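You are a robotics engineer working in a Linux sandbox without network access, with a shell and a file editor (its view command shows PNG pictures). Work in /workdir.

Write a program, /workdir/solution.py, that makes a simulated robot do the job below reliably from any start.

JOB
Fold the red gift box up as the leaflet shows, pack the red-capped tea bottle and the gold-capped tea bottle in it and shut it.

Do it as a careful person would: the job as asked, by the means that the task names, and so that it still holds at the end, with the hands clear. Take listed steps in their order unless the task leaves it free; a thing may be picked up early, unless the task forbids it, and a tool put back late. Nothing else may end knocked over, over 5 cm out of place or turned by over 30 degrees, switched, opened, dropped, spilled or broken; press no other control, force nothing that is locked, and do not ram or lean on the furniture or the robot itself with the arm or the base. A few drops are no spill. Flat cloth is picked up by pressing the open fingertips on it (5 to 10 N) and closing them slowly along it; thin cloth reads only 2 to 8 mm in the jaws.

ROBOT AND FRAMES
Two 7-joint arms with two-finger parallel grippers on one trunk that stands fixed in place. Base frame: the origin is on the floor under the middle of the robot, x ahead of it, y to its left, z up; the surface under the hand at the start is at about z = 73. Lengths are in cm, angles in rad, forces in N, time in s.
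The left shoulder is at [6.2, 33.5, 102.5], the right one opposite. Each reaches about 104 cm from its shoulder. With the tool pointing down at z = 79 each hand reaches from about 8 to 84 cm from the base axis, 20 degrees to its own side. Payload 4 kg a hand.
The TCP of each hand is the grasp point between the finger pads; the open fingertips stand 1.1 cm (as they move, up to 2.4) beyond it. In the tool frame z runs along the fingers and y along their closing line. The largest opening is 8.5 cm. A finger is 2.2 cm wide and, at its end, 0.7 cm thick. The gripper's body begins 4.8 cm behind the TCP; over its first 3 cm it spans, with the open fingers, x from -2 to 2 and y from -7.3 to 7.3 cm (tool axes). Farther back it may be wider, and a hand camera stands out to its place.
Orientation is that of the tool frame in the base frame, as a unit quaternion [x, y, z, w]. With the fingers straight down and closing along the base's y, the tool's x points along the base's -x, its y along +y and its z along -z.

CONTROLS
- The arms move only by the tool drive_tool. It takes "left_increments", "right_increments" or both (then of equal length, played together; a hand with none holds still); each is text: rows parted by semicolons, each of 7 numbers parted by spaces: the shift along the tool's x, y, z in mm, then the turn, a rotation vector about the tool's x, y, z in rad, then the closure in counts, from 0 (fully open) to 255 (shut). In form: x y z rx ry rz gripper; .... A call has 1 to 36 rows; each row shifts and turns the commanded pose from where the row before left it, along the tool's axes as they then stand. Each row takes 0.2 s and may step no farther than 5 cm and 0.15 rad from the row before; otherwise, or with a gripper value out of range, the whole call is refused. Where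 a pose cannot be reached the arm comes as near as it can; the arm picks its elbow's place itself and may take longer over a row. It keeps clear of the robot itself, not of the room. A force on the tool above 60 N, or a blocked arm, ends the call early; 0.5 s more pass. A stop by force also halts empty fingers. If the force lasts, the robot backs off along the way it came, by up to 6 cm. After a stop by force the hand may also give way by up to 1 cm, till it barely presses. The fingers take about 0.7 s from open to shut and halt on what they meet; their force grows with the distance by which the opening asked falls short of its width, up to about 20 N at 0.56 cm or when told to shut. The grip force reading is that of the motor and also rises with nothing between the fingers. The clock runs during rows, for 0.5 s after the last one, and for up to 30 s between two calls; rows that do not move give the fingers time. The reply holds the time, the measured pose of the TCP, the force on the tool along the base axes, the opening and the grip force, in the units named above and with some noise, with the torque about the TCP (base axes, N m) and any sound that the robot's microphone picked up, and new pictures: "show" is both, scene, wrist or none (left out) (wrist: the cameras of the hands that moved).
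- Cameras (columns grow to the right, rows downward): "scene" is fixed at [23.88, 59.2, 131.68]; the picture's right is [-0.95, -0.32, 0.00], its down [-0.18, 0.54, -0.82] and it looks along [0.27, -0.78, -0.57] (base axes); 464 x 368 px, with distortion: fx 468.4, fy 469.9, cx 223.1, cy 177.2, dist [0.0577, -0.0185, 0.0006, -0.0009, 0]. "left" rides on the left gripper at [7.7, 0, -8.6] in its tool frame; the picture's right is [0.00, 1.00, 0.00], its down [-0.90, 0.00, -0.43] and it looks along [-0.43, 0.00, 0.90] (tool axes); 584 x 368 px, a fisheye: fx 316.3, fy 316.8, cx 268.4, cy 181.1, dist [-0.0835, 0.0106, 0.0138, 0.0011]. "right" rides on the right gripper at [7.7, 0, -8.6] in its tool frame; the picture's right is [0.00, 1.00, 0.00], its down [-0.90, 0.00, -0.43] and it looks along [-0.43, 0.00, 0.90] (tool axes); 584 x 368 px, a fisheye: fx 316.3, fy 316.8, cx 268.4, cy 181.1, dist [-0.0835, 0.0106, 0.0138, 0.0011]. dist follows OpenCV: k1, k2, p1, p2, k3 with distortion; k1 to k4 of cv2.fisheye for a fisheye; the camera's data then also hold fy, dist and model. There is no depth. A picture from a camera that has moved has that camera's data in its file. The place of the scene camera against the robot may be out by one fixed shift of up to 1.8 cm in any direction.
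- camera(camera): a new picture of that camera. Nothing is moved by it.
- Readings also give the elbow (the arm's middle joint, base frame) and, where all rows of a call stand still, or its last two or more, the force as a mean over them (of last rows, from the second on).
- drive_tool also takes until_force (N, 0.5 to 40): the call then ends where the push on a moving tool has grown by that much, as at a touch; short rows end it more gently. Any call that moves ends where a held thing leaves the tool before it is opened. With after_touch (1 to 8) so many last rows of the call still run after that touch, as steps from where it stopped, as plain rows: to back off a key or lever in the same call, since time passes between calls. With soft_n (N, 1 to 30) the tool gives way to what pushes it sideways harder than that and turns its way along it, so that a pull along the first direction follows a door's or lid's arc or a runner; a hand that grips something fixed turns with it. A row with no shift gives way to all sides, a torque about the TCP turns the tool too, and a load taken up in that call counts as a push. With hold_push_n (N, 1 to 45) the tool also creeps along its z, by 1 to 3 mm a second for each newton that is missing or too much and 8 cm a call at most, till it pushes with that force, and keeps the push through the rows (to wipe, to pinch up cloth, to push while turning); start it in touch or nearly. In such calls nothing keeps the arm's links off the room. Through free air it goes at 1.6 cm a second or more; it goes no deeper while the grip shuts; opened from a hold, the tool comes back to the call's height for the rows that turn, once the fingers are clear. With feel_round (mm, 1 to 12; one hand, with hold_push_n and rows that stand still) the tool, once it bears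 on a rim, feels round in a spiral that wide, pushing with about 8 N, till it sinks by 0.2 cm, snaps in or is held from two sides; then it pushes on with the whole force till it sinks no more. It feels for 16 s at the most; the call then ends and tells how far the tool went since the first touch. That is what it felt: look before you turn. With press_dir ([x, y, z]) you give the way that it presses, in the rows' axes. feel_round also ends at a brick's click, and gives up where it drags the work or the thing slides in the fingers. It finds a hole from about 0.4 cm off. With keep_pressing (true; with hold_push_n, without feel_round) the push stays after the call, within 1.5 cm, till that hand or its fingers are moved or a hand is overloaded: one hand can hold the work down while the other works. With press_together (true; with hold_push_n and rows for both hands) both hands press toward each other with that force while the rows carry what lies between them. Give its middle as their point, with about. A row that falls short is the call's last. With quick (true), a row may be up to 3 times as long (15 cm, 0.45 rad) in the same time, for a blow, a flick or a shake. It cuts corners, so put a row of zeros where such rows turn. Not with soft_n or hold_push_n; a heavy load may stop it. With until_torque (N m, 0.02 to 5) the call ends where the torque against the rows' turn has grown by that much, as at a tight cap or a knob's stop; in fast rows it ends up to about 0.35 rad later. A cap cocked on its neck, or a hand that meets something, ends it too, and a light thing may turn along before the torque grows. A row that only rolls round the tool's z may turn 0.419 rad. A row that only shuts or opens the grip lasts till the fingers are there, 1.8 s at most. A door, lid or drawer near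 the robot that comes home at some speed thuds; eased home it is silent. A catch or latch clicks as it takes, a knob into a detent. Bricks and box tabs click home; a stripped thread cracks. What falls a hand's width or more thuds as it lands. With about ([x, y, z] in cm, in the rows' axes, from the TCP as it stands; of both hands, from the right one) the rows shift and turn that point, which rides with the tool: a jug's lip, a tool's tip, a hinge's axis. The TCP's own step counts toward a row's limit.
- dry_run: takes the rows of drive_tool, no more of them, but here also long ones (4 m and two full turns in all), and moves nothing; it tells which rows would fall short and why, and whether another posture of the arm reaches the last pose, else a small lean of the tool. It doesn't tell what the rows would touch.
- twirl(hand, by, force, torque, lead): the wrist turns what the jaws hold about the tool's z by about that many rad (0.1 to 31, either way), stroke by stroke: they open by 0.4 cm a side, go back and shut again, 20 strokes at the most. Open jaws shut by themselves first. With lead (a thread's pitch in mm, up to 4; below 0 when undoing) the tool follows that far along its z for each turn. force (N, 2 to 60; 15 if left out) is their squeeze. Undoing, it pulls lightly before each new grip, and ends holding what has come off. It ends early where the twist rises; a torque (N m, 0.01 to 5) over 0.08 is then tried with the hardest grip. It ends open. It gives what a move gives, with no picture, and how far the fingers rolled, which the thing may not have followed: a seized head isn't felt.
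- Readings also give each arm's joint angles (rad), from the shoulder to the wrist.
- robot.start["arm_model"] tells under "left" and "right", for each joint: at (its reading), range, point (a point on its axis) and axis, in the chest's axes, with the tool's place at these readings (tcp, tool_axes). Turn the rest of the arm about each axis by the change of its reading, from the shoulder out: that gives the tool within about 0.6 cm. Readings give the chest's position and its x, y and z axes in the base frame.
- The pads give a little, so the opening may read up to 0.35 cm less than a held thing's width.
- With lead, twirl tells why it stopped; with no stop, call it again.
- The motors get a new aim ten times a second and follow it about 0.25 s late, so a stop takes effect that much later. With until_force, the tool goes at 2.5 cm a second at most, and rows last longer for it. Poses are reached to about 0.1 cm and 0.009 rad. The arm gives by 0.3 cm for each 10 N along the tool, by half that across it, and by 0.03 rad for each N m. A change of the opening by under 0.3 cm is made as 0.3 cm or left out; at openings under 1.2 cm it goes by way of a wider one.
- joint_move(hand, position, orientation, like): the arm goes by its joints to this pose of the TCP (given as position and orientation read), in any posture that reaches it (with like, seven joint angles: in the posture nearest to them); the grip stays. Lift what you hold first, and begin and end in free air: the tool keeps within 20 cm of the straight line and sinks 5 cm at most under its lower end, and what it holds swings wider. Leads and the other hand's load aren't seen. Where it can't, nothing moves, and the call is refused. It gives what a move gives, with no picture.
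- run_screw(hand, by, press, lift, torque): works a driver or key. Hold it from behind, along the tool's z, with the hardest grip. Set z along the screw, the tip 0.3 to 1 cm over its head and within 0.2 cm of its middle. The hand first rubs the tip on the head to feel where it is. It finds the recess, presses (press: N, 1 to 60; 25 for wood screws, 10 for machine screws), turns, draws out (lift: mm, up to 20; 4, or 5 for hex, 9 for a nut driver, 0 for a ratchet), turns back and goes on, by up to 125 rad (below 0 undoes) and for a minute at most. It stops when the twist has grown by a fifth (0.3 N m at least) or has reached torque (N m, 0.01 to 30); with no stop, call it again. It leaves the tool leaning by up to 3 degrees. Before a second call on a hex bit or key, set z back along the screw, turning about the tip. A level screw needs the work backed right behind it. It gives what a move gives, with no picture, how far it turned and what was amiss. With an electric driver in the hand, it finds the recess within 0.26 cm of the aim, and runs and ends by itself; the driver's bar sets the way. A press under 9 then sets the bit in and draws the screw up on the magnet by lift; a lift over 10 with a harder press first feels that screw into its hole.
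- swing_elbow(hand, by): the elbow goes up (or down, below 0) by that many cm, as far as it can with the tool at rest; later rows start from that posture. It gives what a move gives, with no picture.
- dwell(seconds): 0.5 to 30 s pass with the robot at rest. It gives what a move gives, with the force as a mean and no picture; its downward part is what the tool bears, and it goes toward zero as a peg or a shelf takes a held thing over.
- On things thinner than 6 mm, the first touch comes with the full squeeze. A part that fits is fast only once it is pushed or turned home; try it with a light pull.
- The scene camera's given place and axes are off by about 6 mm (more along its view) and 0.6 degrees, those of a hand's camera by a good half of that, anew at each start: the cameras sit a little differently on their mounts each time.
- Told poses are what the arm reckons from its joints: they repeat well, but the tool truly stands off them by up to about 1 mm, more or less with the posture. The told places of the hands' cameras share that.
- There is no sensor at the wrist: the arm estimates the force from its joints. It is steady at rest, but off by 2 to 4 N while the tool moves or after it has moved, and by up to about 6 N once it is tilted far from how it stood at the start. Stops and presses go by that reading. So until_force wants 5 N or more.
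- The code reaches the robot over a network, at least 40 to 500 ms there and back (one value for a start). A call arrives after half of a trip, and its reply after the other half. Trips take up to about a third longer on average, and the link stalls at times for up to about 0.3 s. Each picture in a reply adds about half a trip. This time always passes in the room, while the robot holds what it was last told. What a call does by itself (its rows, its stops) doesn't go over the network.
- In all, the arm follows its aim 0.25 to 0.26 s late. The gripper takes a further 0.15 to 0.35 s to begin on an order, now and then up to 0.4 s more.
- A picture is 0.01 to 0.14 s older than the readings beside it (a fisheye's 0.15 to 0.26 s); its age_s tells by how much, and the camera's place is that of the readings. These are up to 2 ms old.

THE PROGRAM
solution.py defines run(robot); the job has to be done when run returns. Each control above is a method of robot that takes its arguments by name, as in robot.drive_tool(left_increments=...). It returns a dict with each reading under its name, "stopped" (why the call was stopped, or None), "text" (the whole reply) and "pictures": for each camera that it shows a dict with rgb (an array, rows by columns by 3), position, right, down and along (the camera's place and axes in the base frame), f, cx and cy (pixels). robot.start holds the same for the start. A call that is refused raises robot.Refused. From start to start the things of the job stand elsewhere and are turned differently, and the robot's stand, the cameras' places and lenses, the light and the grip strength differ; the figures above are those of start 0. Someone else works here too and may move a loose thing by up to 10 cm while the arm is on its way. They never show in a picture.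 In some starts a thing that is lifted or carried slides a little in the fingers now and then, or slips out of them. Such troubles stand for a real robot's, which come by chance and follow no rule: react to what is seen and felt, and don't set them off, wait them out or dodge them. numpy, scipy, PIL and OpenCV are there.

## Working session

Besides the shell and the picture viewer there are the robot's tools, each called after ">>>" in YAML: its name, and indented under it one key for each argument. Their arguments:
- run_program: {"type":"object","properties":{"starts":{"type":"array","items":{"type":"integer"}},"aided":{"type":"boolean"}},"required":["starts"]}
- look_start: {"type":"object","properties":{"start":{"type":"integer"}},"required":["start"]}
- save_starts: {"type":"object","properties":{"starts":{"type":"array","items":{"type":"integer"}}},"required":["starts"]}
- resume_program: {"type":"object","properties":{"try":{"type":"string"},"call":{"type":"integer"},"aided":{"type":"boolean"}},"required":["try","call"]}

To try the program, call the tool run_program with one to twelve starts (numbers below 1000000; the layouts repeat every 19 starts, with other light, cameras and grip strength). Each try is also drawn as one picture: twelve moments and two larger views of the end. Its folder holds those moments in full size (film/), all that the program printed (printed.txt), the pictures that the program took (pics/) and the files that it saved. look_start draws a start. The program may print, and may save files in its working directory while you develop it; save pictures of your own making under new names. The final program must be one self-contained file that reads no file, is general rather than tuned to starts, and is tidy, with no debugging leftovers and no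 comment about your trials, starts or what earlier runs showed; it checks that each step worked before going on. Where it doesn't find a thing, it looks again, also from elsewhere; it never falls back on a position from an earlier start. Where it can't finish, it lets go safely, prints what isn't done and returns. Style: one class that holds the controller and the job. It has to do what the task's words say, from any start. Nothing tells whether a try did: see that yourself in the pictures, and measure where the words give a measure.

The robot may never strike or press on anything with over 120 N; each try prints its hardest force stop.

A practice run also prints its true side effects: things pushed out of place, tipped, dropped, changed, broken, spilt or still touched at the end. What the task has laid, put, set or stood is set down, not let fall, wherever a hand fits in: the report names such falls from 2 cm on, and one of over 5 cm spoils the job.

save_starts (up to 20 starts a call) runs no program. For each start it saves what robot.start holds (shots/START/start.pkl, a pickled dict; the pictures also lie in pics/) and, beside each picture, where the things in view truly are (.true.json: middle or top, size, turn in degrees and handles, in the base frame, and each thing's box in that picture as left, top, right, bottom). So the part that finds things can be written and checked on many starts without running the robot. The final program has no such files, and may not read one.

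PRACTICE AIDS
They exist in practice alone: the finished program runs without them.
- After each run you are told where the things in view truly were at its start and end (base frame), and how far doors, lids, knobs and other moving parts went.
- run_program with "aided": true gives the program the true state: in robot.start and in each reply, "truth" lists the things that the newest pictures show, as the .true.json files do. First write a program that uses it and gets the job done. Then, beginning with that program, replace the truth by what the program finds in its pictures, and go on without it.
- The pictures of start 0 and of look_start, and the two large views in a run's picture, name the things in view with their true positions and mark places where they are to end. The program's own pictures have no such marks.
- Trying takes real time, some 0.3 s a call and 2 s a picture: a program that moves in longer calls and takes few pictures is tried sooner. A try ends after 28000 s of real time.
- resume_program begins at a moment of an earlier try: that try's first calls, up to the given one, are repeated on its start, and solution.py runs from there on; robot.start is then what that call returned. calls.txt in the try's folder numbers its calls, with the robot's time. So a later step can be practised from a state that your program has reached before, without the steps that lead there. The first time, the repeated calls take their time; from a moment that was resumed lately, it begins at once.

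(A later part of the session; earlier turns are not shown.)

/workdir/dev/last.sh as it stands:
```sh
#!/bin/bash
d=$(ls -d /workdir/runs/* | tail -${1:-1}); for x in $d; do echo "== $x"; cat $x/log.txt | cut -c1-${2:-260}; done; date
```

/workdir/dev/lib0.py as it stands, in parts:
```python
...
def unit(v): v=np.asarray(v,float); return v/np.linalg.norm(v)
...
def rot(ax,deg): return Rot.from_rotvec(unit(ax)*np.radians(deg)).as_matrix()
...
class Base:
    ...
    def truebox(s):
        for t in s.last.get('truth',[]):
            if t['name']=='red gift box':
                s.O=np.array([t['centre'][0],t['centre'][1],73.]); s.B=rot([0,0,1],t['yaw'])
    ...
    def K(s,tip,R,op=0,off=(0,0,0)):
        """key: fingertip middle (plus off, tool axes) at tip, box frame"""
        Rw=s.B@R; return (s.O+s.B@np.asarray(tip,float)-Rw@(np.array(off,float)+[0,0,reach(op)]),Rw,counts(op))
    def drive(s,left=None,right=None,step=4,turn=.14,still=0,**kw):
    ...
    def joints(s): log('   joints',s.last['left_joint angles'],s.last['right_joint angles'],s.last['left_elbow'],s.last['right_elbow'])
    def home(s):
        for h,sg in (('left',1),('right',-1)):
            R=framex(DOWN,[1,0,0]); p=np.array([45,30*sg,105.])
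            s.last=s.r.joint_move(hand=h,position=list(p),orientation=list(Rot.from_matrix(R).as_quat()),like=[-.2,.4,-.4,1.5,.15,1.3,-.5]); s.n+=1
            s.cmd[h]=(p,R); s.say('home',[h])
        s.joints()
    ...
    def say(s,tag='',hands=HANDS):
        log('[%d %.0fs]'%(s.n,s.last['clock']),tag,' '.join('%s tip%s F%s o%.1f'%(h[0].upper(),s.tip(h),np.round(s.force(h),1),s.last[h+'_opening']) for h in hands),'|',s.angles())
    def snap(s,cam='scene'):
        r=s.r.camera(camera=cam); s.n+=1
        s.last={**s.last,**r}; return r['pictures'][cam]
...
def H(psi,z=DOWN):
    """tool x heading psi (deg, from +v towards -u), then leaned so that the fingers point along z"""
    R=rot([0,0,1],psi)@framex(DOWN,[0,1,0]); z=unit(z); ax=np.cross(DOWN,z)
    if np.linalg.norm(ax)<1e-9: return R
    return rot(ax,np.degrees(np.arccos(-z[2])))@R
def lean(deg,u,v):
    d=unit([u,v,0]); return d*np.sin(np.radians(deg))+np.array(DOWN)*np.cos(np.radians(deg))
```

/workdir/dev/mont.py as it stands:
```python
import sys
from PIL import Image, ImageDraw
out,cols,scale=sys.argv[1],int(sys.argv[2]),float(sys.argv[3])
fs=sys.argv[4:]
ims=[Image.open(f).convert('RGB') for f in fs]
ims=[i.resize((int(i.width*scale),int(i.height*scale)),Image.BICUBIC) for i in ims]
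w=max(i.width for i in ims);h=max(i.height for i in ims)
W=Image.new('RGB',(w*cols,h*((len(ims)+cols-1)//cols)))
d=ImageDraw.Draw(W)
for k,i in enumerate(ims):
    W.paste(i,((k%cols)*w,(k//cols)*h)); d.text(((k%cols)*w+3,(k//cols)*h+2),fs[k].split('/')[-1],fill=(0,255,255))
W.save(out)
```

```bash
/workdir/dev/last.sh; cd /workdir; python3 dev/mont.py pics/m1.png 2 1.5 $(ls $(ls -d runs/* | tail -1)/pics/*scene.png | tail -2)
```

```text
== /workdir/runs/007_start2
[1 7s] home L tip[-24.56  -0.49  30.92] F[-0.4  1.9 -1.2] o8.5 | box[46.3, 5.5, 73.1] -88.0 t0
[2 16s] home R tip[35.44 -2.56 30.9 ] F[-0.6  0.8 -0.8] o8.5 | box[46.3, 5.5, 73.1] -88.0 t0
   joints [-0.436, 0.265, -0.663, 1.599, 0.171, 1.333, -0.25] [-0.396, 0.255, -0.604, 1.6, 0.147, 1.328, -0.225] [15.41, 38.1, 143.21] [15.21, -37.59, 143.31]
[4 21s] press L tip[0.05 8.01 0.28] F[ 0.6 -0.3  4.1] o8.6 R tip[35.43 -2.56 30.9 ] F[-0.6  0.2 -1.2] o8.5 | box[46.3, 5.5, 73.2] -88.0 t0
[5 24s] drag L tip[ 0.07 -2.96  0.27] F[1.  3.6 4.1] o8.5 R tip[35.43 -2.56 30.89] F[-0.5  0.2 -1.2] o8.5 | box[40.7, 5.2, 73.1] -88.0 t0
[6 25s] drag L tip[-0.04 -3.02  2.96] F[ 1.   0.7 -3.9] o8.5 R tip[35.43 -2.55 30.89] F[-0.5  0.3 -1.2] o8.5 | box[40.7, 5.2, 73.2] -88.0 t0
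[8 30s] press L tip[-3.96  1.96  0.4 ] F[-0.6 -0.7  7. ] o0.0 R tip[35.33  3.04 30.9 ] F[-0.3 -0.1 -0.5] o8.5 | box[40.7, 5.2, 73.1] -88.0 t0
   ! right hand out of reach, approached as far as the arm can: row 25 (row 25: the arm would meet the robot's body; short by 0.8 cm and 0.0 rad)
[9 37s] ABORT L tip[-3.96  1.96  0.4 ] F[-0.6 -0.6  7.2] o0.0 R tip[  7.01 -16.18   5.82] F[ 0.1 -1.2  0.5] o0.0 | box[40.7, 5.2, 73.1] -88.0 t0
   joints [-0.211, 0.88, -0.682, 2.096, 0.49, 0.187, -0.744] [1.672, 0.733, -0.068, 2.34, 1.393, 0.838, -3.053] [37.31, 40.4, 129.59] [3.69, -5.0, 133.79]
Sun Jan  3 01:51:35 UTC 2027
```

View /workdir/pics/m1.png

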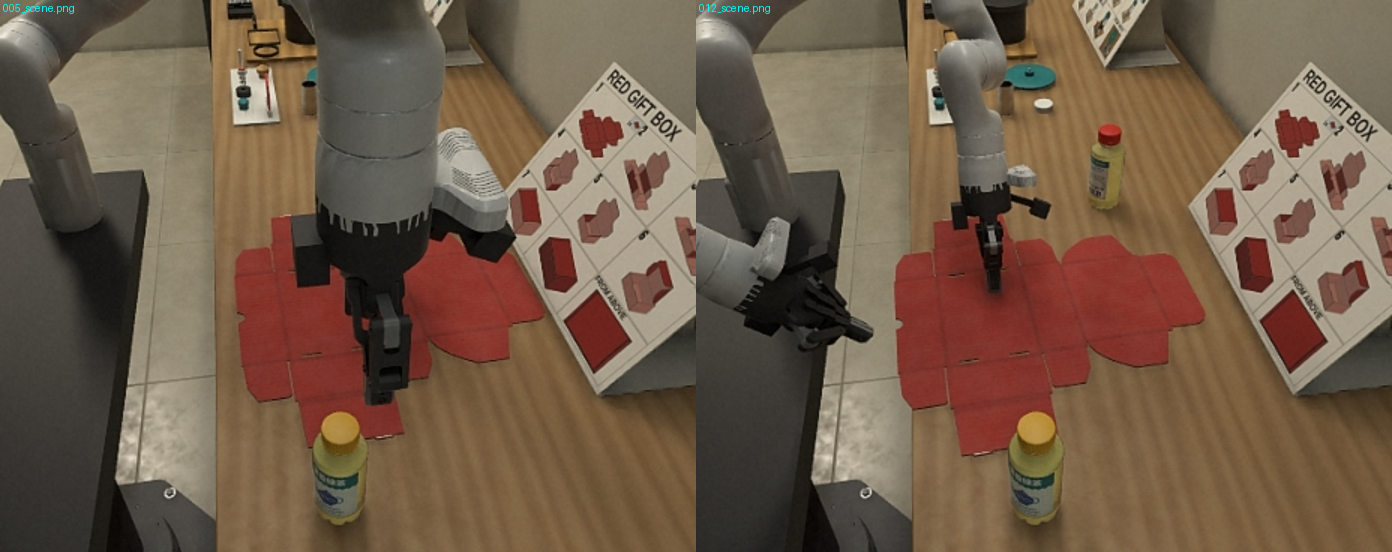

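```bash
cd /workdir; cat dev/lib0.py > solution.py; cat >> solution.py <<'E'
def run(robot):
    b=Base(robot); b.truebox()
    Rr=H(60,lean(50,-1,.55))
    b.drive(right=[b.K([15,-12,20],Rr),b.K([5,-16,8],Rr),b.K([5,-15.5,-2],Rr),b.K([5,-13.4,-2],Rr)],still=2,step=2,show='scene'); b.say('under'); b.joints()
    for z in np.arange(-1.5,1.1,.3):
        b.drive(right=b.K([5,-13.4,z],Rr),still=3,step=1); b.say('z',['right'])
    arc=lambda a:b.K(np.array([5,-6.7,.15])+rot([1,0,0],-a)@[0,-5.5,-1.8],Rr)
    for a in [25,30,15,45,25,60,35,75,90,55,110,70,130,80]:
        b.drive(right=arc(a),still=3,step=1); b.say('arc%d'%a,['right'])
    b.snap()
E
```

```text
(no output)
```

>>> resume_program:
  try: "007_start2"
  call: 8
  aided: true

```text
start 2: the program crashed; ended at 33 s after 1 calls; force stops 0; side effects: gift box is still touched; picture: runs/008_start2/film.png
truly, at the start (base frame, cm): red gift box middle [46.3, 5.5, 73.1], turned -88.0 degrees; red-capped tea bottle middle [64.8, 30.3, 80.3], turned 122.0 degrees; red gift box inside top [46.7, 5.5, 73.3], turned -88.0 degrees; gold-capped tea bottle middle [43.6, -25.8, 80.3], turned -37.0 degrees; gold bottle cap middle [43.6, -25.8, 87.2], turned -37.0 degrees; red tasting sign middle [42.0, 67.0, 77.4], turned -90.0 degrees; tap button middle [36.5, 68.7, 74.8], turned -90.0 degrees; tap collar middle [36.8, 75.0, 74.5], turned -90.0 degrees; drying board middle [39.0, 75.5, 74.2], turned -90.0 degrees; ice tube middle [51.0, 66.5, 76.3], turned -90.0 degrees; tap plunger middle [36.8, 86.5, 76.7], turned -90.0 degrees; red gift box right inner wall middle [46.9, -14.9, 73.1], turned to 0.0 degrees (shut 90.0, open 0.0); red gift box right wall top middle [46.8, -11.2, 73.1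], turned to 0.0 degrees (shut 90.0, open 0.0); red gift box right outer wall middle [46.6, -7.5, 73.1], turned to 0.0 degrees (shut 90.0, open 0.0); red gift box right back ear middle [56.5, -6.6, 73.1], turned to 0.0 degrees (shut 90.0, open 0.0); ice tube cap middle [59.5, 66.5, 73.8], turned -90.0 degrees
truly, at the end (base frame, cm): red gift box middle [40.7, 5.2, 73.1], turned -88.0 degrees; red-capped tea bottle middle [64.8, 30.3, 80.3], turned 122.0 degrees; red gift box inside top [41.1, 5.2, 73.3], turned -88.0 degrees; gold-capped tea bottle middle [43.6, -25.8, 80.3], turned -37.0 degrees; red gift box left outer wall middle [40.2, 18.2, 73.2], turned to 0.0 degrees (shut 90.0, open 0.0); red gift box back wall middle [50.8, 5.6, 73.1], turned to 0.0 degrees (shut 90.0, open 0.0); red gift box left back ear middle [50.1, 17.9, 73.2], turned to 0.0 degrees (shut 90.0, open 0.0); red gift box left wall top middle [40.0, 21.8, 73.2], turned to -0.0 degrees (shut 90.0, open 0.0); red gift box front wall middle [30.7, 4.8, 73.2], turned to 0.1 degrees (shut 90.0, open 0.0); red gift box left front ear middle [30.3, 17.1, 73.2], turned to 0.0 degrees (shut 90.0, open 0.0); red gift box left inner wall middle [39.9, 25.5, 73.2], turned to 0.0 degrees (shut 90.0, open 0.0); gold bottle cap middle [43.6, -25.8, 87.2], turned -37.0 degrees; red gift box right outer wall middle [41.2, -7.8, 73.2], turned to 0.0 degrees (shut 90.0, open 0.0); red gift box lid middle [60.6, 6.0, 73.1], turned to -0.0 degrees (shut 90.0, open 0.0); red gift box left lid wing middle [60.3, 17.0, 73.2], turned to 0.0 degrees (shut 90.0, open 0.0); red gift box right back ear middle [51.1, -6.7, 73.2], turned to 0.0 degrees (shut 90.0, open 0.0)
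truly, parts that move: red gift box right inner wall turns from 90 (shut) to 0 (open) degrees: 0 at the start, 0 to 0 on the way, 0 at the end; red gift box right wall top turns from 90 (shut) to 0 (open) degrees: 0 at the start, 0 to 0 on the way, 0 at the end; red gift box right outer wall turns from 90 (shut) to 0 (open) degrees: 0 at the start, 0 to 0 on the way, 0 at the end; red gift box right back ear turns from 90 (shut) to 0 (open) degrees: 0 at the start, 0 to 0 on the way, 0 at the end; red gift box right front ear turns from 90 (shut) to 0 (open) degrees: -0 at the start, -0 to -0 on the way, 0 at the end; red gift box left inner wall turns from 90 (shut) to 0 (open) degrees: 0 at the start, 0 to 0 on the way, 0 at the end; red gift box right lid wing turns from 90 (shut) to 0 (open) degrees: 0 at the start, 0 to 0 on the way, 0 at the end; red gift box left wall top turns from 90 (shut) to 0 (open) degrees: 0 at the start, 0 to 0 on the way, -0 at the end
Traceback (most recent call last):
  File "solution.py", line 103, in run
    b.drive(right=[b.K([15,-12,20],Rr),b.K([5,-16,8],Rr),b.K([5,-15.5,-2],Rr),b.K([5,-13.4,-2],Rr)],still=2,step=2,show='scene'); b.say('under'); b.joints()
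    ~~~~~~~^^^^^^^^^^^^^^^^^^^^^^^^^^^^^^^^^^^^^^^^^^^^^^^^^^^^^^^^^^^^^^^^^^^^^^^^^^^^^^^^^^^^^^^^^^^^^^^^^^^^^^^^^^^^^^^^^^^^^
  File "solution.py", line 65, in drive
    if 'out of reach' in s.last['text']: s.say('ABORT'); s.joints(); raise SystemError('reach')
                                                                     ^^^^^^^^^^^^^^^^^^^^^^^^^^
SystemError: reach
```

```bash
/workdir/dev/last.sh; cd /workdir; python3 dev/mont.py pics/m1.png 2 1.5 $(ls $(ls -d runs/* | tail -1)/pics/*scene.png | tail -2)
```

```text
== /workdir/runs/008_start2
   ! right hand out of reach, approached as far as the arm can: row 11 (row 11: joint 4 at its end (1 is at the shoulder); short by 0.5 cm and 0.017 rad)
[1 33s] ABORT L tip[-3.94  1.97  0.38] F[-0.6 -0.5  6.8] o0.0 R tip[19.72 -8.28 22.11] F[ 0.7 -0.6 -1.9] o0.0 | box[40.7, 5.2, 73.1] -88.0 t0
   joints [-0.211, 0.88, -0.682, 2.094, 0.492, 0.187, -0.744] [-0.41, -0.148, -0.396, 2.525, -1.136, 0.672, 1.712] [37.29, 40.42, 129.61] [-0.21, -31.0, 144.1]
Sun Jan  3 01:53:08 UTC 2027
```

View /workdir/pics/m1.png

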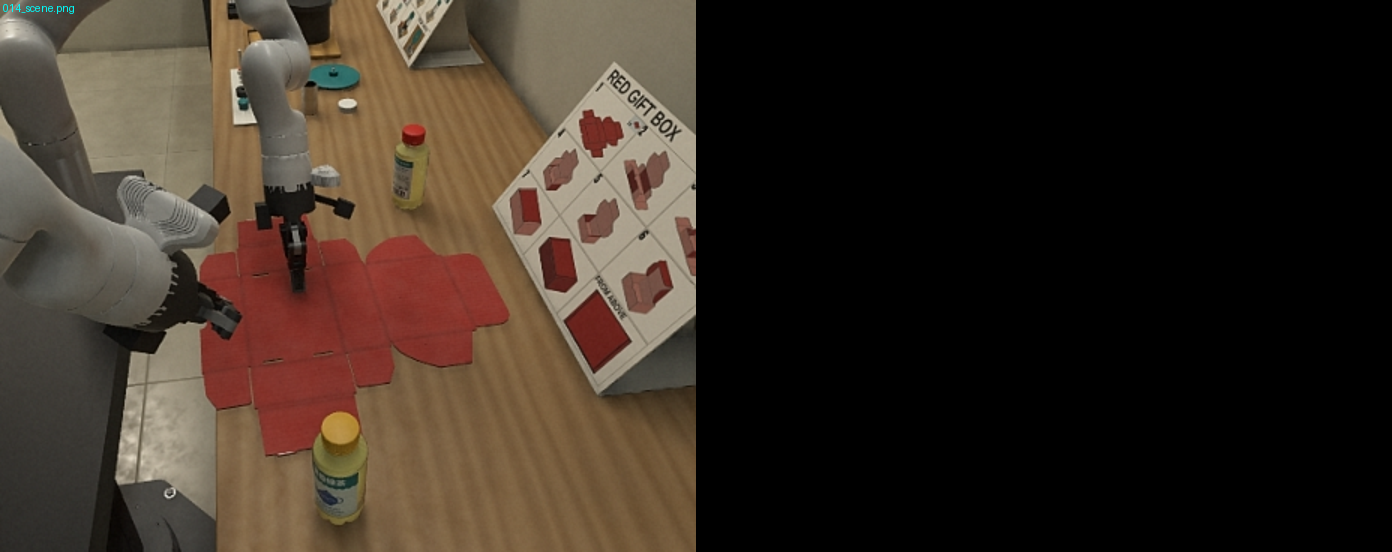

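```bash
cd /workdir; cat dev/lib0.py > solution.py; cat >> solution.py <<'E'
def run(robot):
    b=Base(robot); b.truebox()
    Rr=H(90,lean(25,-.3,1))
    b.drive(right=[b.K([10,-8,20],H(0)),b.K([5,-16,8],Rr),b.K([5,-15.5,-2],Rr),b.K([5,-13.6,-2],Rr)],still=2,step=2,show='scene'); b.say('under'); b.joints()
    for v in np.arange(-13.4,-12.5,.2):
        b.drive(right=b.K([5,v,-2],Rr),still=3,step=1); b.say('v',['right'])
    for z in np.arange(-1.5,1.1,.5):
        b.drive(right=b.K([5,-12.6,z],Rr),still=3,step=1); b.say('z',['right'])
    arc=lambda a:b.K(np.array([5,-6.7,.15])+rot([1,0,0],-a)@[0,-5.3,-1.8],Rr)
    for a in [25,30,15,45,25,60,35,75,90,55,110,70,130,80]:
        b.drive(right=arc(a),still=3,step=1); b.say('arc%d'%a,['right'])
    b.snap()
E
```

```text
(no output)
```

>>> resume_program:
  try: "007_start2"
  call: 8
  aided: true

```text
start 2: the program crashed; ended at 37 s after 1 calls; force stops 0; side effects: gift box is still touched; picture: runs/009_start2/film.png
truly, at the start (base frame, cm): red gift box middle [46.3, 5.5, 73.1], turned -88.0 degrees; red-capped tea bottle middle [64.8, 30.3, 80.3], turned 122.0 degrees; red gift box inside top [46.7, 5.5, 73.3], turned -88.0 degrees; gold-capped tea bottle middle [43.6, -25.8, 80.3], turned -37.0 degrees; gold bottle cap middle [43.6, -25.8, 87.2], turned -37.0 degrees; red tasting sign middle [42.0, 67.0, 77.4], turned -90.0 degrees; tap button middle [36.5, 68.7, 74.8], turned -90.0 degrees; tap collar middle [36.8, 75.0, 74.5], turned -90.0 degrees; drying board middle [39.0, 75.5, 74.2], turned -90.0 degrees; ice tube middle [51.0, 66.5, 76.3], turned -90.0 degrees; tap plunger middle [36.8, 86.5, 76.7], turned -90.0 degrees; red gift box right inner wall middle [46.9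, -14.9, 73.1], turned to 0.0 degrees (shut 90.0, open 0.0); red gift box right wall top middle [46.8, -11.2, 73.1], turned to 0.0 degrees (shut 90.0, open 0.0); red gift box right outer wall middle [46.6, -7.5, 73.1], turned to 0.0 degrees (shut 90.0, open 0.0); red gift box right back ear middle [56.5, -6.6, 73.1], turned to 0.0 degrees (shut 90.0, open 0.0); ice tube cap middle [59.5, 66.5, 73.8], turned -90.0 degrees
truly, at the end (base frame, cm): red gift box middle [40.7, 5.2, 73.1], turned -88.0 degrees; red-capped tea bottle middle [64.8, 30.3, 80.3], turned 122.0 degrees; red gift box inside top [41.1, 5.2, 73.3], turned -88.0 degrees; gold-capped tea bottle middle [43.6, -25.8, 80.3], turned -37.0 degrees; red gift box left outer wall middle [40.2, 18.2, 73.1], turned to 0.0 degrees (shut 90.0, open 0.0); red gift box front wall middle [30.7, 4.8, 73.2], turned to 0.1 degrees (shut 90.0, open 0.0); red gift box back wall middle [50.8, 5.6, 73.1], turned to 0.0 degrees (shut 90.0, open 0.0); red gift box right front ear middle [31.3, -7.5, 73.2], turned to 0.0 degrees (shut 90.0, open 0.0); red gift box left back ear middle [50.1, 17.9, 73.2], turned to 0.0 degrees (shut 90.0, open 0.0); red gift box left wall top middle [40.0, 21.8, 73.1], turned to -0.0 degrees (shut 90.0, open 0.0); red gift box left front ear middle [30.3, 17.1, 73.2], turned to 0.0 degrees (shut 90.0, open 0.0); red gift box left inner wall middle [39.9, 25.5, 73.2], turned to 0.0 degrees (shut 90.0, open 0.0); red gift box right outer wall middle [41.2, -7.8, 73.1], turned to -0.0 degrees (shut 90.0, open 0.0); red gift box lid middle [60.6, 6.0, 73.1], turned to -0.0 degrees (shut 90.0, open 0.0); red gift box left lid wing middle [60.3, 17.0, 73.2], turned to 0.0 degrees (shut 90.0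, open 0.0); red gift box right back ear middle [51.1, -6.7, 73.2], turned to 0.0 degrees (shut 90.0, open 0.0)
truly, parts that move: red gift box right inner wall turns from 90 (shut) to 0 (open) degrees: 0 at the start, 0 to 0 on the way, 0 at the end; red gift box right wall top turns from 90 (shut) to 0 (open) degrees: 0 at the start, 0 to 0 on the way, 0 at the end; red gift box right outer wall turns from 90 (shut) to 0 (open) degrees: 0 at the start, 0 to 0 on the way, -0 at the end; red gift box right back ear turns from 90 (shut) to 0 (open) degrees: 0 at the start, 0 to 0 on the way, 0 at the end; red gift box left outer wall turns from 90 (shut) to 0 (open) degrees: 0 at the start, 0 to 0 on the way, 0 at the end; red gift box back wall turns from 90 (shut) to 0 (open) degrees: 0 at the start, 0 to 0 on the way, 0 at the end; red gift box left back ear turns from 90 (shut) to 0 (open) degrees: 0 at the start, 0 to 0 on the way, 0 at the end; red gift box left wall top turns from 90 (shut) to 0 (open) degrees: -0 at the start, -0 to -0 on the way, -0 at the end
Traceback (most recent call last):
  File "solution.py", line 103, in run
    b.drive(right=[b.K([10,-8,20],H(0)),b.K([5,-16,8],Rr),b.K([5,-15.5,-2],Rr),b.K([5,-13.6,-2],Rr)],still=2,step=2,show='scene'); b.say('under'); b.joints()
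    ~~~~~~~^^^^^^^^^^^^^^^^^^^^^^^^^^^^^^^^^^^^^^^^^^^^^^^^^^^^^^^^^^^^^^^^^^^^^^^^^^^^^^^^^^^^^^^^^^^^^^^^^^^^^^^^^^^^^^^^^^^^^^
  File "solution.py", line 65, in drive
    if 'out of reach' in s.last['text']: s.say('ABORT'); s.joints(); raise SystemError('reach')
                                                                     ^^^^^^^^^^^^^^^^^^^^^^^^^^
SystemError: reach
```

```bash
/workdir/dev/last.sh; cd /workdir; python3 dev/mont.py pics/m1.png 2 1.5 $(ls $(ls -d runs/* | tail -1)/pics/*scene.png | tail -2)
```

```text
== /workdir/runs/009_start2
   ! right hand out of reach, approached as far as the arm can: row 33 (row 33: the arm would meet the robot's body; short by 0.9 cm and 0.0 rad)
[1 37s] ABORT L tip[-3.94  1.97  0.38] F[-0.6 -0.5  7.1] o0.0 R tip[  5.09 -15.75  -1.09] F[ 0.5 -1.7 -0.8] o0.0 | box[40.7, 5.2, 73.1] -88.0 t0
   joints [-0.211, 0.88, -0.682, 2.096, 0.49, 0.187, -0.744] [0.941, 0.843, -0.574, 2.372, 1.861, 0.808, -1.546] [37.29, 40.42, 129.61] [24.89, -8.2, 130.7]
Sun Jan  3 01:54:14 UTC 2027
```

```bash
cd /workdir; cat dev/lib0.py > solution.py; cat >> solution.py <<'E'
def run(robot):
    b=Base(robot); b.truebox()
    Rr=H(90,lean(22,-.3,1))
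    b.drive(right=[b.K([10,-8,20],H(0)),b.K([5,-14.8,8],Rr),b.K([5,-14.6,-.9],Rr),b.K([5,-13.9,-.9],Rr)],still=2,step=2,show='scene'); b.say('under'); b.joints()
    for v in np.arange(-13.7,-12.6,.2):
        b.drive(right=b.K([5,v,-.9],Rr),still=3,step=1); b.say('v',['right'])
    for z in np.arange(-.5,1.1,.5):
        b.drive(right=b.K([5,-12.6,z],Rr),still=3,step=1); b.say('z',['right'])
    arc=lambda a:b.K(np.array([5,-6.7,.15])+rot([1,0,0],-a)@[0,-5.3,-1.5],Rr)
    for a in [25,30,15,45,25,60,35,75,90,55,110,70,130,80]:
        b.drive(right=arc(a),still=3,step=1); b.say('arc%d'%a,['right'])
    b.snap()
E
```

```text
(no output)
```

>>> resume_program:
  try: "007_start2"
  call: 8
  aided: true

```text
start 2: the program ran to its end; ended at 78 s after 26 calls; force stops 0; side effects: gift box is still touched; picture: runs/010_start2/film.png
truly, at the start (base frame, cm): red gift box middle [46.3, 5.5, 73.1], turned -88.0 degrees; red-capped tea bottle middle [64.8, 30.3, 80.3], turned 122.0 degrees; red gift box inside top [46.7, 5.5, 73.3], turned -88.0 degrees; gold-capped tea bottle middle [43.6, -25.8, 80.3], turned -37.0 degrees; gold bottle cap middle [43.6, -25.8, 87.2], turned -37.0 degrees; red tasting sign middle [42.0, 67.0, 77.4], turned -90.0 degrees; tap button middle [36.5, 68.7, 74.8], turned -90.0 degrees; tap collar middle [36.8, 75.0, 74.5], turned -90.0 degrees; drying board middle [39.0, 75.5, 74.2], turned -90.0 degrees; ice tube middle [51.0, 66.5, 76.3], turned -90.0 degrees; tap plunger middle [36.8, 86.5, 76.7], turned -90.0 degrees; red gift box right inner wall middle [46.9, -14.9, 73.1], turned to 0.0 degrees (shut 90.0, open 0.0); red gift box right wall top middle [46.8, -11.2, 73.1], turned to 0.0 degrees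 (shut 90.0, open 0.0); red gift box right outer wall middle [46.6, -7.5, 73.1], turned to 0.0 degrees (shut 90.0, open 0.0); red gift box right back ear middle [56.5, -6.6, 73.1], turned to 0.0 degrees (shut 90.0, open 0.0); ice tube cap middle [59.5, 66.5, 73.8], turned -90.0 degrees
truly, at the end (base frame, cm): red gift box middle [41.8, 5.4, 73.1], turned -85.0 degrees; red-capped tea bottle middle [64.8, 30.3, 80.3], turned 122.0 degrees; red gift box inside top [42.2, 5.4, 73.3], turned -85.0 degrees; gold-capped tea bottle middle [43.6, -25.8, 80.3], turned -37.0 degrees; red gift box left outer wall middle [40.7, 18.3, 73.2], turned to 0.0 degrees (shut 90.0, open 0.0); red gift box front wall middle [31.8, 4.5, 73.2], turned to 0.1 degrees (shut 90.0, open 0.0); red gift box back wall middle [51.8, 6.2, 73.1], turned to -0.0 degrees (shut 90.0, open 0.0); red gift box right front ear middle [32.9, -7.7, 73.2], turned to 0.0 degrees (shut 90.0, open 0.0); red gift box left back ear middle [50.6, 18.5, 73.2], turned to 0.0 degrees (shut 90.0, open 0.0); red gift box left wall top middle [40.4, 22.0, 73.2], turned to -0.0 degrees (shut 90.0, open 0.0); red gift box left front ear middle [30.9, 16.8, 73.2], turned to 0.0 degrees (shut 90.0, open 0.0); red gift box right outer wall middle [42.9, -7.6, 73.2], turned to 0.0 degrees (shut 90.0, open 0.0); red gift box left inner wall middle [40.1, 25.6, 73.2], turned to 0.0 degrees (shut 90.0, open 0.0); red gift box right wall top middle [43.2, -11.3, 73.2], turned to 0.0 degrees (shut 90.0, open 0.0); red gift box right back ear middle [52.7, -6.1, 73.2], turned to 0.0 degrees (shut 90.0, open 0.0); red gift box lid middle [61.7, 7.0, 73.1], turned to -0.0 degrees (shut 90.0, open 0.0)
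truly, parts that move: red gift box right inner wall turns from 90 (shut) to 0 (open) degrees: 0 at the start, 0 to 0 on the way, 0 at the end; red gift box right wall top turns from 90 (shut) to 0 (open) degrees: 0 at the start, 0 to 0 on the way, 0 at the end; red gift box right outer wall turns from 90 (shut) to 0 (open) degrees: 0 at the start, 0 to 0 on the way, 0 at the end; red gift box right back ear turns from 90 (shut) to 0 (open) degrees: 0 at the start, 0 to 0 on the way, 0 at the end; red gift box left outer wall turns from 90 (shut) to 0 (open) degrees: 0 at the start, 0 to 0 on the way, 0 at the end; red gift box back wall turns from 90 (shut) to 0 (open) degrees: 0 at the start, 0 to 0 on the way, -0 at the end; red gift box left back ear turns from 90 (shut) to 0 (open) degrees: 0 at the start, 0 to 0 on the way, 0 at the end; red gift box left wall top turns from 90 (shut) to 0 (open) degrees: -0 at the start, -0 to -0 on the way, -0 at the end
```

```bash
/workdir/dev/last.sh; cd /workdir; python3 dev/mont.py pics/m1.png 2 1.5 $(ls $(ls -d runs/* | tail -1)/pics/*scene.png | tail -2)
```

```text
== /workdir/runs/010_start2
[1 37s] under L tip[-3.94  2.03  0.38] F[0.  0.1 6.6] o0.0 R tip[  5.08 -14.07  -0.92] F[ 0.6 -4.3 -1.9] o0.0 | box[40.8, 5.2, 73.1] -87.0 t0
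   joints [-0.211, 0.88, -0.682, 2.096, 0.49, 0.185, -0.744] [0.845, 0.813, -0.569, 2.332, 1.817, 0.716, -1.393] [37.29, 40.42, 129.61] [26.6, -10.8, 131.7]
[2 39s] v R tip[  5.07 -13.86  -0.84] F[ 2.5 -5.4 -0.5] o0.0 | box[40.9, 5.2, 73.1] -87.0 t0
[3 40s] v R tip[  5.08 -13.65  -0.84] F[ 1.9 -7.1 -1.5] o0.0 | box[41.1, 5.2, 73.1] -87.0 t0
[4 42s] v R tip[  5.13 -13.48  -0.83] F[ 1.6 -6.6 -0.6] o0.0 | box[41.2, 5.3, 73.1] -87.0 t0
[5 43s] v R tip[  5.15 -13.3   -0.83] F[ 1.8 -7.1 -0.7] o0.0 | box[41.4, 5.3, 73.1] -86.0 t0
[6 44s] v R tip[  5.09 -13.16  -0.82] F[ 2.3 -7.9 -1.1] o0.0 | box[41.5, 5.3, 73.1] -86.0 t0
[7 46s] v R tip[  5.14 -12.92  -0.82] F[ 2.8 -7.9 -1.4] o0.0 | box[41.7, 5.4, 73.1] -85.0 t0
[8 47s] z R tip[  5.11 -12.86  -0.47] F[ 3.5 -5.7 -2.9] o0.0 | box[41.8, 5.4, 73.1] -85.0 t0 fwall=2
[9 49s] z R tip[  4.99 -12.67   0.06] F[ 0.7 -1.7 -0.7] o0.0 | box[41.8, 5.4, 73.1] -85.0 t0 fwall=1
[10 50s] z R tip[  5.02 -12.67   0.52] F[-0.1 -1.9 -1.8] o0.0 | box[41.8, 5.4, 73.1] -85.0 t0 fwall=1
[11 52s] z R tip[  5.   -12.67   1.05] F[ 0.5 -1.3 -2.5] o0.0 | box[41.8, 5.4, 73.1] -85.0 t0 fwall=1
[12 53s] arc25 R tip[  5.03 -12.17   1.07] F[ 0.7 -3.1 -1.7] o0.0 | box[41.8, 5.4, 73.1] -85.0 t0 fwall=1
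[13 54s] arc30 R tip[  5.04 -12.12   1.49] F[ 0.9 -2.7 -2.4] o0.0 | box[41.8, 5.4, 73.1] -85.0 t0 fwall=1
[14 56s] arc15 R tip[  4.99 -12.25   0.19] F[ 0.7 -1.2  2.5] o0.0 | box[41.8, 5.4, 73.1] -85.0 t0
[15 58s] arc45 R tip[  5.05 -11.5    2.88] F[ 1.8 -1.  -1.3] o0.0 | box[41.8, 5.4, 73.1] -85.0 t0
[16 60s] arc25 R tip[  5.06 -12.22   1.04] F[1.6 0.2 2.1] o0.0 | box[41.8, 5.4, 73.1] -85.0 t0
[17 62s] arc60 R tip[  5.05 -10.67   3.95] F[ 0.3 -1.5 -1.1] o0.0 | box[41.8, 5.4, 73.1] -85.0 t0
[18 63s] arc35 R tip[  5.01 -11.91   1.97] F[ 2.1 -0.6  0.4] o0.0 | box[41.8, 5.4, 73.1] -85.0 t0
[19 65s] arc75 R tip[ 5.02 -9.56  4.9 ] F[ 0.2 -1.1 -1. ] o0.0 | box[41.8, 5.4, 73.1] -85.0 t0
[20 67s] arc90 R tip[ 5.04 -8.23  5.48] F[-0.6 -1.5 -2.8] o0.0 | box[41.8, 5.4, 73.1] -85.0 t0
[21 69s] arc55 R tip[  5.03 -10.99   3.7 ] F[ 0.8  0.6 -1.4] o0.0 | box[41.8, 5.4, 73.1] -85.0 t0
[22 72s] arc110 R tip[ 5.06 -6.28  5.64] F[ 0.3 -2.5 -0.6] o0.0 | box[41.8, 5.4, 73.1] -85.0 t0
[23 74s] arc70 R tip[ 5.08 -9.92  4.67] F[ 2.9  0.7 -0.4] o0.0 | box[41.8, 5.4, 73.1] -85.0 t0
[24 76s] arc130 R tip[ 5.08 -4.43  5.18] F[ 0.8 -1.7 -0.1] o0.0 | box[41.8, 5.4, 73.1] -85.0 t0
[25 78s] arc80 R tip[ 5.01 -9.03  5.2 ] F[ 1.4  1.6 -0.5] o0.0 | box[41.8, 5.4, 73.1] -85.0 t0
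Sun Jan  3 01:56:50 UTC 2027
```

```bash
cd /workdir; cat dev/lib0.py > solution.py; cat >> solution.py <<'E'
def run(robot):
    b=Base(robot); b.truebox(); b.home()
    R=H(0); d=b.B.T@[-1,0,0]
    b.drive(right=[b.K([0,8,20],R,8.52),b.K([0,8,2],R,8.52)],still=3,show='scene')
    b.drive(right=b.K([0,8,0.1],R,8.52),still=2,step=.5); b.say('press')
    for i in range(1,8):
        b.drive(right=b.K([0,8,0.1]+d*2.5*i,R,8.52),still=2,step=1); b.say('drag',['right'])
        if [t for t in b.last['truth'] if t['name']=='red gift box'][0]['centre'][0]<46: break
    b.drive(right=b.K([0,8,3]+d*2.5*i,R,8.52),still=2,step=1); b.truebox()
    R=H(0,lean(20,-1,0))
    b.drive(right=b.K([0,0,3],R),still=3)
    b.drive(right=b.K([0,0,.1],R),still=2,step=.5); b.say('press')
    e=b.B.T@[0,-1,0]
    Rl=H(-56,lean(58,e[0],e[1]))
    P=np.array([6,-12,-1.5])
    b.drive(left=[b.K(P-e*8+[0,0,20],H(0)),b.K(P-e*8+[0,0,8],Rl),b.K(P-e*5,Rl),b.K(P,Rl)],still=2,step=2,show='scene'); b.say('under'); b.joints()
    for z in np.arange(-1.2,1.1,.3):
        b.drive(left=b.K([6,-12,z],Rl),still=3,step=1); b.say('z',['left'])
    arc=lambda a:b.K(np.array([6,-6.7,.15])+rot([1,0,0],-a)@[0,-5.3,-1.2],Rl)
    for a in [25,30,15,45,25,60,35,75,90,55,110,70,130,80]:
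        b.drive(left=arc(a),still=3,step=1); b.say('arc%d'%a,['left'])
    b.snap()
E
```

```text
(no output)
```

>>> run_program:
  starts: [13]
  aided: true

```text
start 13: the program crashed; ended at 43 s after 13 calls; force stops 0; side effects: gift box is still touched; picture: runs/011_start13/film.png
truly, at the start (base frame, cm): red gift box middle [51.6, -1.8, 73.1], turned -124.0 degrees; red-capped tea bottle middle [73.8, 23.2, 80.3], turned -74.0 degrees; red gift box inside top [51.9, -2.0, 73.3], turned -124.0 degrees; gold-capped tea bottle middle [68.3, -30.6, 80.3], turned 96.0 degrees; red bottle cap middle [73.8, 23.2, 87.2], turned -74.0 degrees; red gift box left front ear middle [50.2, 14.0, 73.1], turned to -0.0 degrees (shut 90.0, open 0.0); red gift box left wall top middle [60.9, 12.1, 73.1], turned to 0.0 degrees (shut 90.0, open 0.0); red gift box left inner wall middle [62.9, 15.1, 73.1], turned to 0.0 degrees (shut 90.0, open 0.0); red gift box left outer wall middle [58.8, 9.0, 73.1], turned to 0.0 degrees (shut 90.0, open 0.0); red gift box front wall middle [43.3, 3.8, 73.1], turned to 0.0 degrees (shut 90.0, open 0.0); red gift box left back ear middle [66.7, 3.0, 73.1], turned to 0.0 degrees (shut 90.0, open 0.0); red gift box back wall middle [60.0, -7.4, 73.1], turned to -0.0 degrees (shut 90.0, open 0.0); red gift box right front ear middle [36.5, -6.5, 73.1], turned to -0.0 degrees (shut 90.0, open 0.0); red tasting sign middle [47.0, 57.0, 77.4], turned -90.0 degrees; red gift box right outer wall middle [44.4, -12.6, 73.1], turned to 0.0 degrees (shut 90.0, open 0.0); ice tube middle [56.0, 56.5, 76.3], turned -90.0 degrees
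truly, at the end (base frame, cm): red gift box middle [44.7, -1.0, 73.1], turned -125.0 degrees; red-capped tea bottle middle [73.8, 23.2, 80.3], turned -74.0 degrees; red gift box inside top [45.0, -1.3, 73.3], turned -125.0 degrees; gold-capped tea bottle middle [68.3, -30.6, 80.3], turned 96.0 degrees; red gift box back wall middle [52.9, -6.8, 73.1], turned to -0.0 degrees (shut 90.0, open 0.0); red gift box front wall middle [36.4, 4.7, 73.2], turned to 0.0 degrees (shut 90.0, open 0.0); red gift box right outer wall middle [37.3, -11.7, 73.2], turned to 0.0 degrees (shut 90.0, open 0.0); red gift box left outer wall middle [52.1, 9.7, 73.1], turned to -0.0 degrees (shut 90.0, open 0.0); red gift box right back ear middle [45.8, -16.8, 73.2], turned to 0.0 degrees (shut 90.0, open 0.0); red gift box right front ear middle [29.5, -5.5, 73.2], turned to 0.0 degrees (shut 90.0, open 0.0); red gift box right wall top middle [35.2, -14.7, 73.2], turned to 0.0 degrees (shut 90.0, open 0.0); red gift box left back ear middle [59.8, 3.4, 73.2], turned to 0.0 degrees (shut 90.0, open 0.0); red gift box left front ear middle [43.5, 14.7, 73.2], turned to 0.0 degrees (shut 90.0, open 0.0); red gift box left wall top middle [54.2, 12.7, 73.1], turned to 0.0 degrees (shut 90.0, open 0.0); red gift box right inner wall middle [33.1, -17.7, 73.2], turned to 0.0 degrees (shut 90.0, open 0.0); red gift box lid middle [61.1, -12.4, 73.1], turned to 0.0 degrees (shut 90.0, open 0.0)
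truly, parts that move: red gift box left front ear turns from 90 (shut) to 0 (open) degrees: -0 at the start, -0 to -0 on the way, 0 at the end; red gift box left wall top turns from 90 (shut) to 0 (open) degrees: 0 at the start, 0 to 0 on the way, 0 at the end; red gift box left inner wall turns from 90 (shut) to 0 (open) degrees: 0 at the start, 0 to 0 on the way, 0 at the end; red gift box left outer wall turns from 90 (shut) to 0 (open) degrees: 0 at the start, 0 to 0 on the way, -0 at the end; red gift box front wall turns from 90 (shut) to 0 (open) degrees: 0 at the start, 0 to 0 on the way, 0 at the end; red gift box left back ear turns from 90 (shut) to 0 (open) degrees: 0 at the start, 0 to 0 on the way, 0 at the end; red gift box back wall turns from 90 (shut) to 0 (open) degrees: -0 at the start, -0 to -0 on the way, -0 at the end; red gift box right front ear turns from 90 (shut) to 0 (open) degrees: -0 at the start, -0 to -0 on the way, 0 at the end
Traceback (most recent call last):
  File "solution.py", line 115, in run
    b.drive(left=[b.K(P-e*8+[0,0,20],H(0)),b.K(P-e*8+[0,0,8],Rl),b.K(P-e*5,Rl),b.K(P,Rl)],still=2,step=2,show='scene'); b.say('under'); b.joints()
    ~~~~~~~^^^^^^^^^^^^^^^^^^^^^^^^^^^^^^^^^^^^^^^^^^^^^^^^^^^^^^^^^^^^^^^^^^^^^^^^^^^^^^^^^^^^^^^^^^^^^^^^^^^^^^^^^^^
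  File "solution.py", line 65, in drive
    if 'out of reach' in s.last['text']: s.say('ABORT'); s.joints(); raise SystemError('reach')
                                                                     ^^^^^^^^^^^^^^^^^^^^^^^^^^
SystemError: reach
```

```bash
/workdir/dev/last.sh; cd /workdir; python3 dev/mont.py pics/m1.png 2 1.5 $(ls $(ls -d runs/* | tail -1)/pics/*scene.png | tail -2)
```

```text
== /workdir/runs/011_start13
[1 9s] home L tip[-22.63 -23.21  30.93] F[ 0.3  1.5 -0.4] o8.5 | box[51.6, -1.8, 73.1] -124.0 t0
[2 16s] home R tip[27.01 10.29 30.9 ] F[1.  0.4 0.8] o8.5 | box[51.6, -1.8, 73.1] -124.0 t0
   joints [-0.422, 0.265, -0.642, 1.595, 0.159, 1.333, -0.236] [-0.417, 0.267, -0.641, 1.593, 0.164, 1.337, -0.244] [15.39, 37.99, 143.19] [15.51, -37.91, 143.19]
[4 22s] press L tip[-22.69 -23.25  30.91] F[-0.6 -0.2  0. ] o8.5 R tip[-0.    8.07  0.27] F[2.2 0.3 3.5] o8.5 | box[51.6, -1.8, 73.1] -124.0 t0
[5 24s] drag R tip[1.33 6.01 0.27] F[0.5 0.2 4.4] o8.5 | box[50.4, -1.6, 73.2] -124.0 t0
[6 26s] drag R tip[2.75 3.94 0.29] F[0.4 1.  5.4] o8.6 | box[49.1, -1.5, 73.1] -124.0 t0
[7 27s] drag R tip[4.19 1.83 0.29] F[0.7 1.7 5.3] o8.5 | box[47.7, -1.3, 73.1] -124.0 t0
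[8 29s] drag R tip[ 5.61 -0.22  0.29] F[0.1 1.  5.1] o8.6 | box[46.2, -1.2, 73.1] -125.0 t0
[9 31s] drag R tip[ 6.97 -2.32  0.29] F[0.2 2.3 5.2] o8.6 | box[44.7, -1.0, 73.1] -125.0 t0
[12 37s] press L tip[-25.57 -17.54  30.91] F[ 0.3  0.1 -0.1] o8.5 R tip[0.02 0.03 0.37] F[ 2.9 -2.2  6.1] o0.0 | box[44.7, -1.0, 73.1] -125.0 t0
   ! left hand out of reach, approached as far as the arm can: row 21 (row 21: joint 4 at its end (1 is at the shoulder); short by 0.7 cm and 0.07 rad)
[13 42s] ABORT L tip[ -0.7  -16.14  10.57] F[-0.8  0.1 -0.7] o0.0 R tip[0.02 0.03 0.37] F[ 2.3 -1.1  5.9] o0.0 | box[44.7, -1.0, 73.1] -125.0 t0
   joints [-0.546, 0.682, -1.011, 2.529, 0.281, -0.115, 0.677] [0.464, 0.74, -0.206, 2.042, 0.401, 0.042, -1.599] [27.89, 47.31, 135.49] [31.5, -20.8, 133.61]
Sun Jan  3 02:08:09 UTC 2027
```

View /workdir/pics/m1.png

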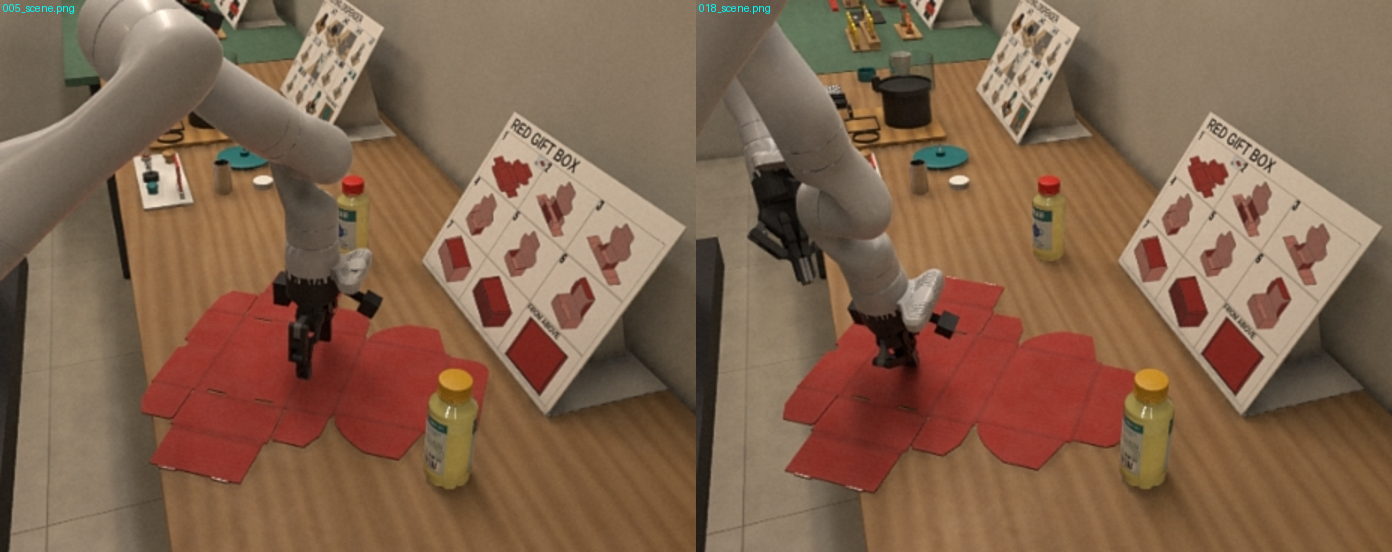

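```bash
cd /workdir; cat dev/lib0.py > solution.py; cat >> solution.py <<'E'
def run(robot):
    b=Base(robot); b.truebox()
    e=b.B.T@unit([-.15,-1,0])
    Rl=H(-56,lean(58,e[0],e[1]))
    P=np.array([6,-12,-1.5]); out=b.B.T@[1,0,0]
    b.drive(left=[b.K(P-e*10+[0,0,20]+out*6,H(0)),b.K(P-e*10+[0,0,10]+out*6,Rl),b.K(P-e*7+[0,0,4],Rl),b.K(P-e*5,Rl),b.K(P,Rl)],still=2,step=2,show='scene'); b.say('under'); b.joints()
    for z in np.arange(-1.2,1.1,.3):
        b.drive(left=b.K([6,-12,z],Rl),still=3,step=1); b.say('z',['left'])
    arc=lambda a:b.K(np.array([6,-6.7,.15])+rot([1,0,0],-a)@[0,-5.3,-1.2],Rl)
    for a in [25,30,15,45,25,60,35,75,90,55,110,70,130,80]:
        b.drive(left=arc(a),still=3,step=1); b.say('arc%d'%a,['left'])
    b.snap()
E
```

```text
(no output)
```

>>> resume_program:
  try: "011_start13"
  call: 12
  aided: true

```text
start 13: the program ran to its end; ended at 86 s after 24 calls; force stops 1, the hardest at 60 N; side effects: gift box is still touched; picture: runs/012_start13/film.png
truly, at the start (base frame, cm): red gift box middle [51.6, -1.8, 73.1], turned -124.0 degrees; red-capped tea bottle middle [73.8, 23.2, 80.3], turned -74.0 degrees; red gift box inside top [51.9, -2.0, 73.3], turned -124.0 degrees; gold-capped tea bottle middle [68.3, -30.6, 80.3], turned 96.0 degrees; red bottle cap middle [73.8, 23.2, 87.2], turned -74.0 degrees; red gift box left front ear middle [50.2, 14.0, 73.1], turned to -0.0 degrees (shut 90.0, open 0.0); red gift box left wall top middle [60.9, 12.1, 73.1], turned to 0.0 degrees (shut 90.0, open 0.0); red gift box left inner wall middle [62.9, 15.1, 73.1], turned to 0.0 degrees (shut 90.0, open 0.0); red gift box left outer wall middle [58.8, 9.0, 73.1], turned to 0.0 degrees (shut 90.0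, open 0.0); red gift box front wall middle [43.3, 3.8, 73.1], turned to 0.0 degrees (shut 90.0, open 0.0); red gift box left back ear middle [66.7, 3.0, 73.1], turned to 0.0 degrees (shut 90.0, open 0.0); red gift box back wall middle [60.0, -7.4, 73.1], turned to -0.0 degrees (shut 90.0, open 0.0); red gift box right front ear middle [36.5, -6.5, 73.1], turned to -0.0 degrees (shut 90.0, open 0.0); red tasting sign middle [47.0, 57.0, 77.4], turned -90.0 degrees; red gift box right outer wall middle [44.4, -12.6, 73.1], turned to 0.0 degrees (shut 90.0, open 0.0); ice tube middle [56.0, 56.5, 76.3], turned -90.0 degrees
truly, at the end (base frame, cm): red gift box middle [45.9, -3.2, 73.2], turned -120.0 degrees; red-capped tea bottle middle [73.8, 23.2, 80.3], turned -74.0 degrees; red gift box inside top [46.3, -3.4, 73.3], turned -120.0 degrees; gold-capped tea bottle middle [68.3, -30.6, 80.3], turned 96.0 degrees; red gift box front wall middle [37.2, 1.8, 73.2], turned to -0.0 degrees (shut 90.0, open 0.0); red gift box back wall middle [54.7, -8.1, 73.1], turned to 0.0 degrees (shut 90.0, open 0.0); red gift box right front ear middle [31.2, -9.0, 73.2], turned to 0.0 degrees (shut 90.0, open 0.0); red gift box left outer wall middle [52.3, 8.1, 73.2], turned to -0.0 degrees (shut 90.0, open 0.0); red gift box right outer wall middle [39.5, -14.5, 73.2], turned to -0.0 degrees (shut 90.0, open 0.0); red gift box left front ear middle [43.4, 12.4, 73.2], turned to 0.0 degrees (shut 90.0, open 0.0); red gift box left wall top middle [54.1, 11.3, 73.2], turned to 0.0 degrees (shut 90.0, open 0.0); red gift box left back ear middle [60.6, 2.6, 73.2], turned to 0.0 degrees (shut 90.0, open 0.0); red gift box right wall top middle [37.7, -17.7, 73.2], turned to -0.0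 degrees (shut 90.0, open 0.0); red gift box right back ear middle [48.5, -18.8, 73.2], turned to 0.0 degrees (shut 90.0, open 0.0); red gift box left inner wall middle [55.9, 14.5, 73.2], turned to 0.0 degrees (shut 90.0, open 0.0); red gift box right inner wall middle [35.9, -20.8, 73.2], turned to 0.0 degrees (shut 90.0, open 0.0)
truly, parts that move: red gift box left front ear turns from 90 (shut) to 0 (open) degrees: -0 at the start, -0 to -0 on the way, 0 at the end; red gift box left wall top turns from 90 (shut) to 0 (open) degrees: 0 at the start, 0 to 0 on the way, 0 at the end; red gift box left inner wall turns from 90 (shut) to 0 (open) degrees: 0 at the start, 0 to 0 on the way, 0 at the end; red gift box left outer wall turns from 90 (shut) to 0 (open) degrees: 0 at the start, 0 to 0 on the way, -0 at the end; red gift box front wall turns from 90 (shut) to 0 (open) degrees: 0 at the start, 0 to 0.2 on the way, -0 at the end; red gift box left back ear turns from 90 (shut) to 0 (open) degrees: 0 at the start, 0 to 0 on the way, 0 at the end; red gift box back wall turns from 90 (shut) to 0 (open) degrees: -0 at the start, -0 to -0 on the way, 0 at the end; red gift box right front ear turns from 90 (shut) to 0 (open) degrees: -0 at the start, -0 to -0 on the way, 0 at the end
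```

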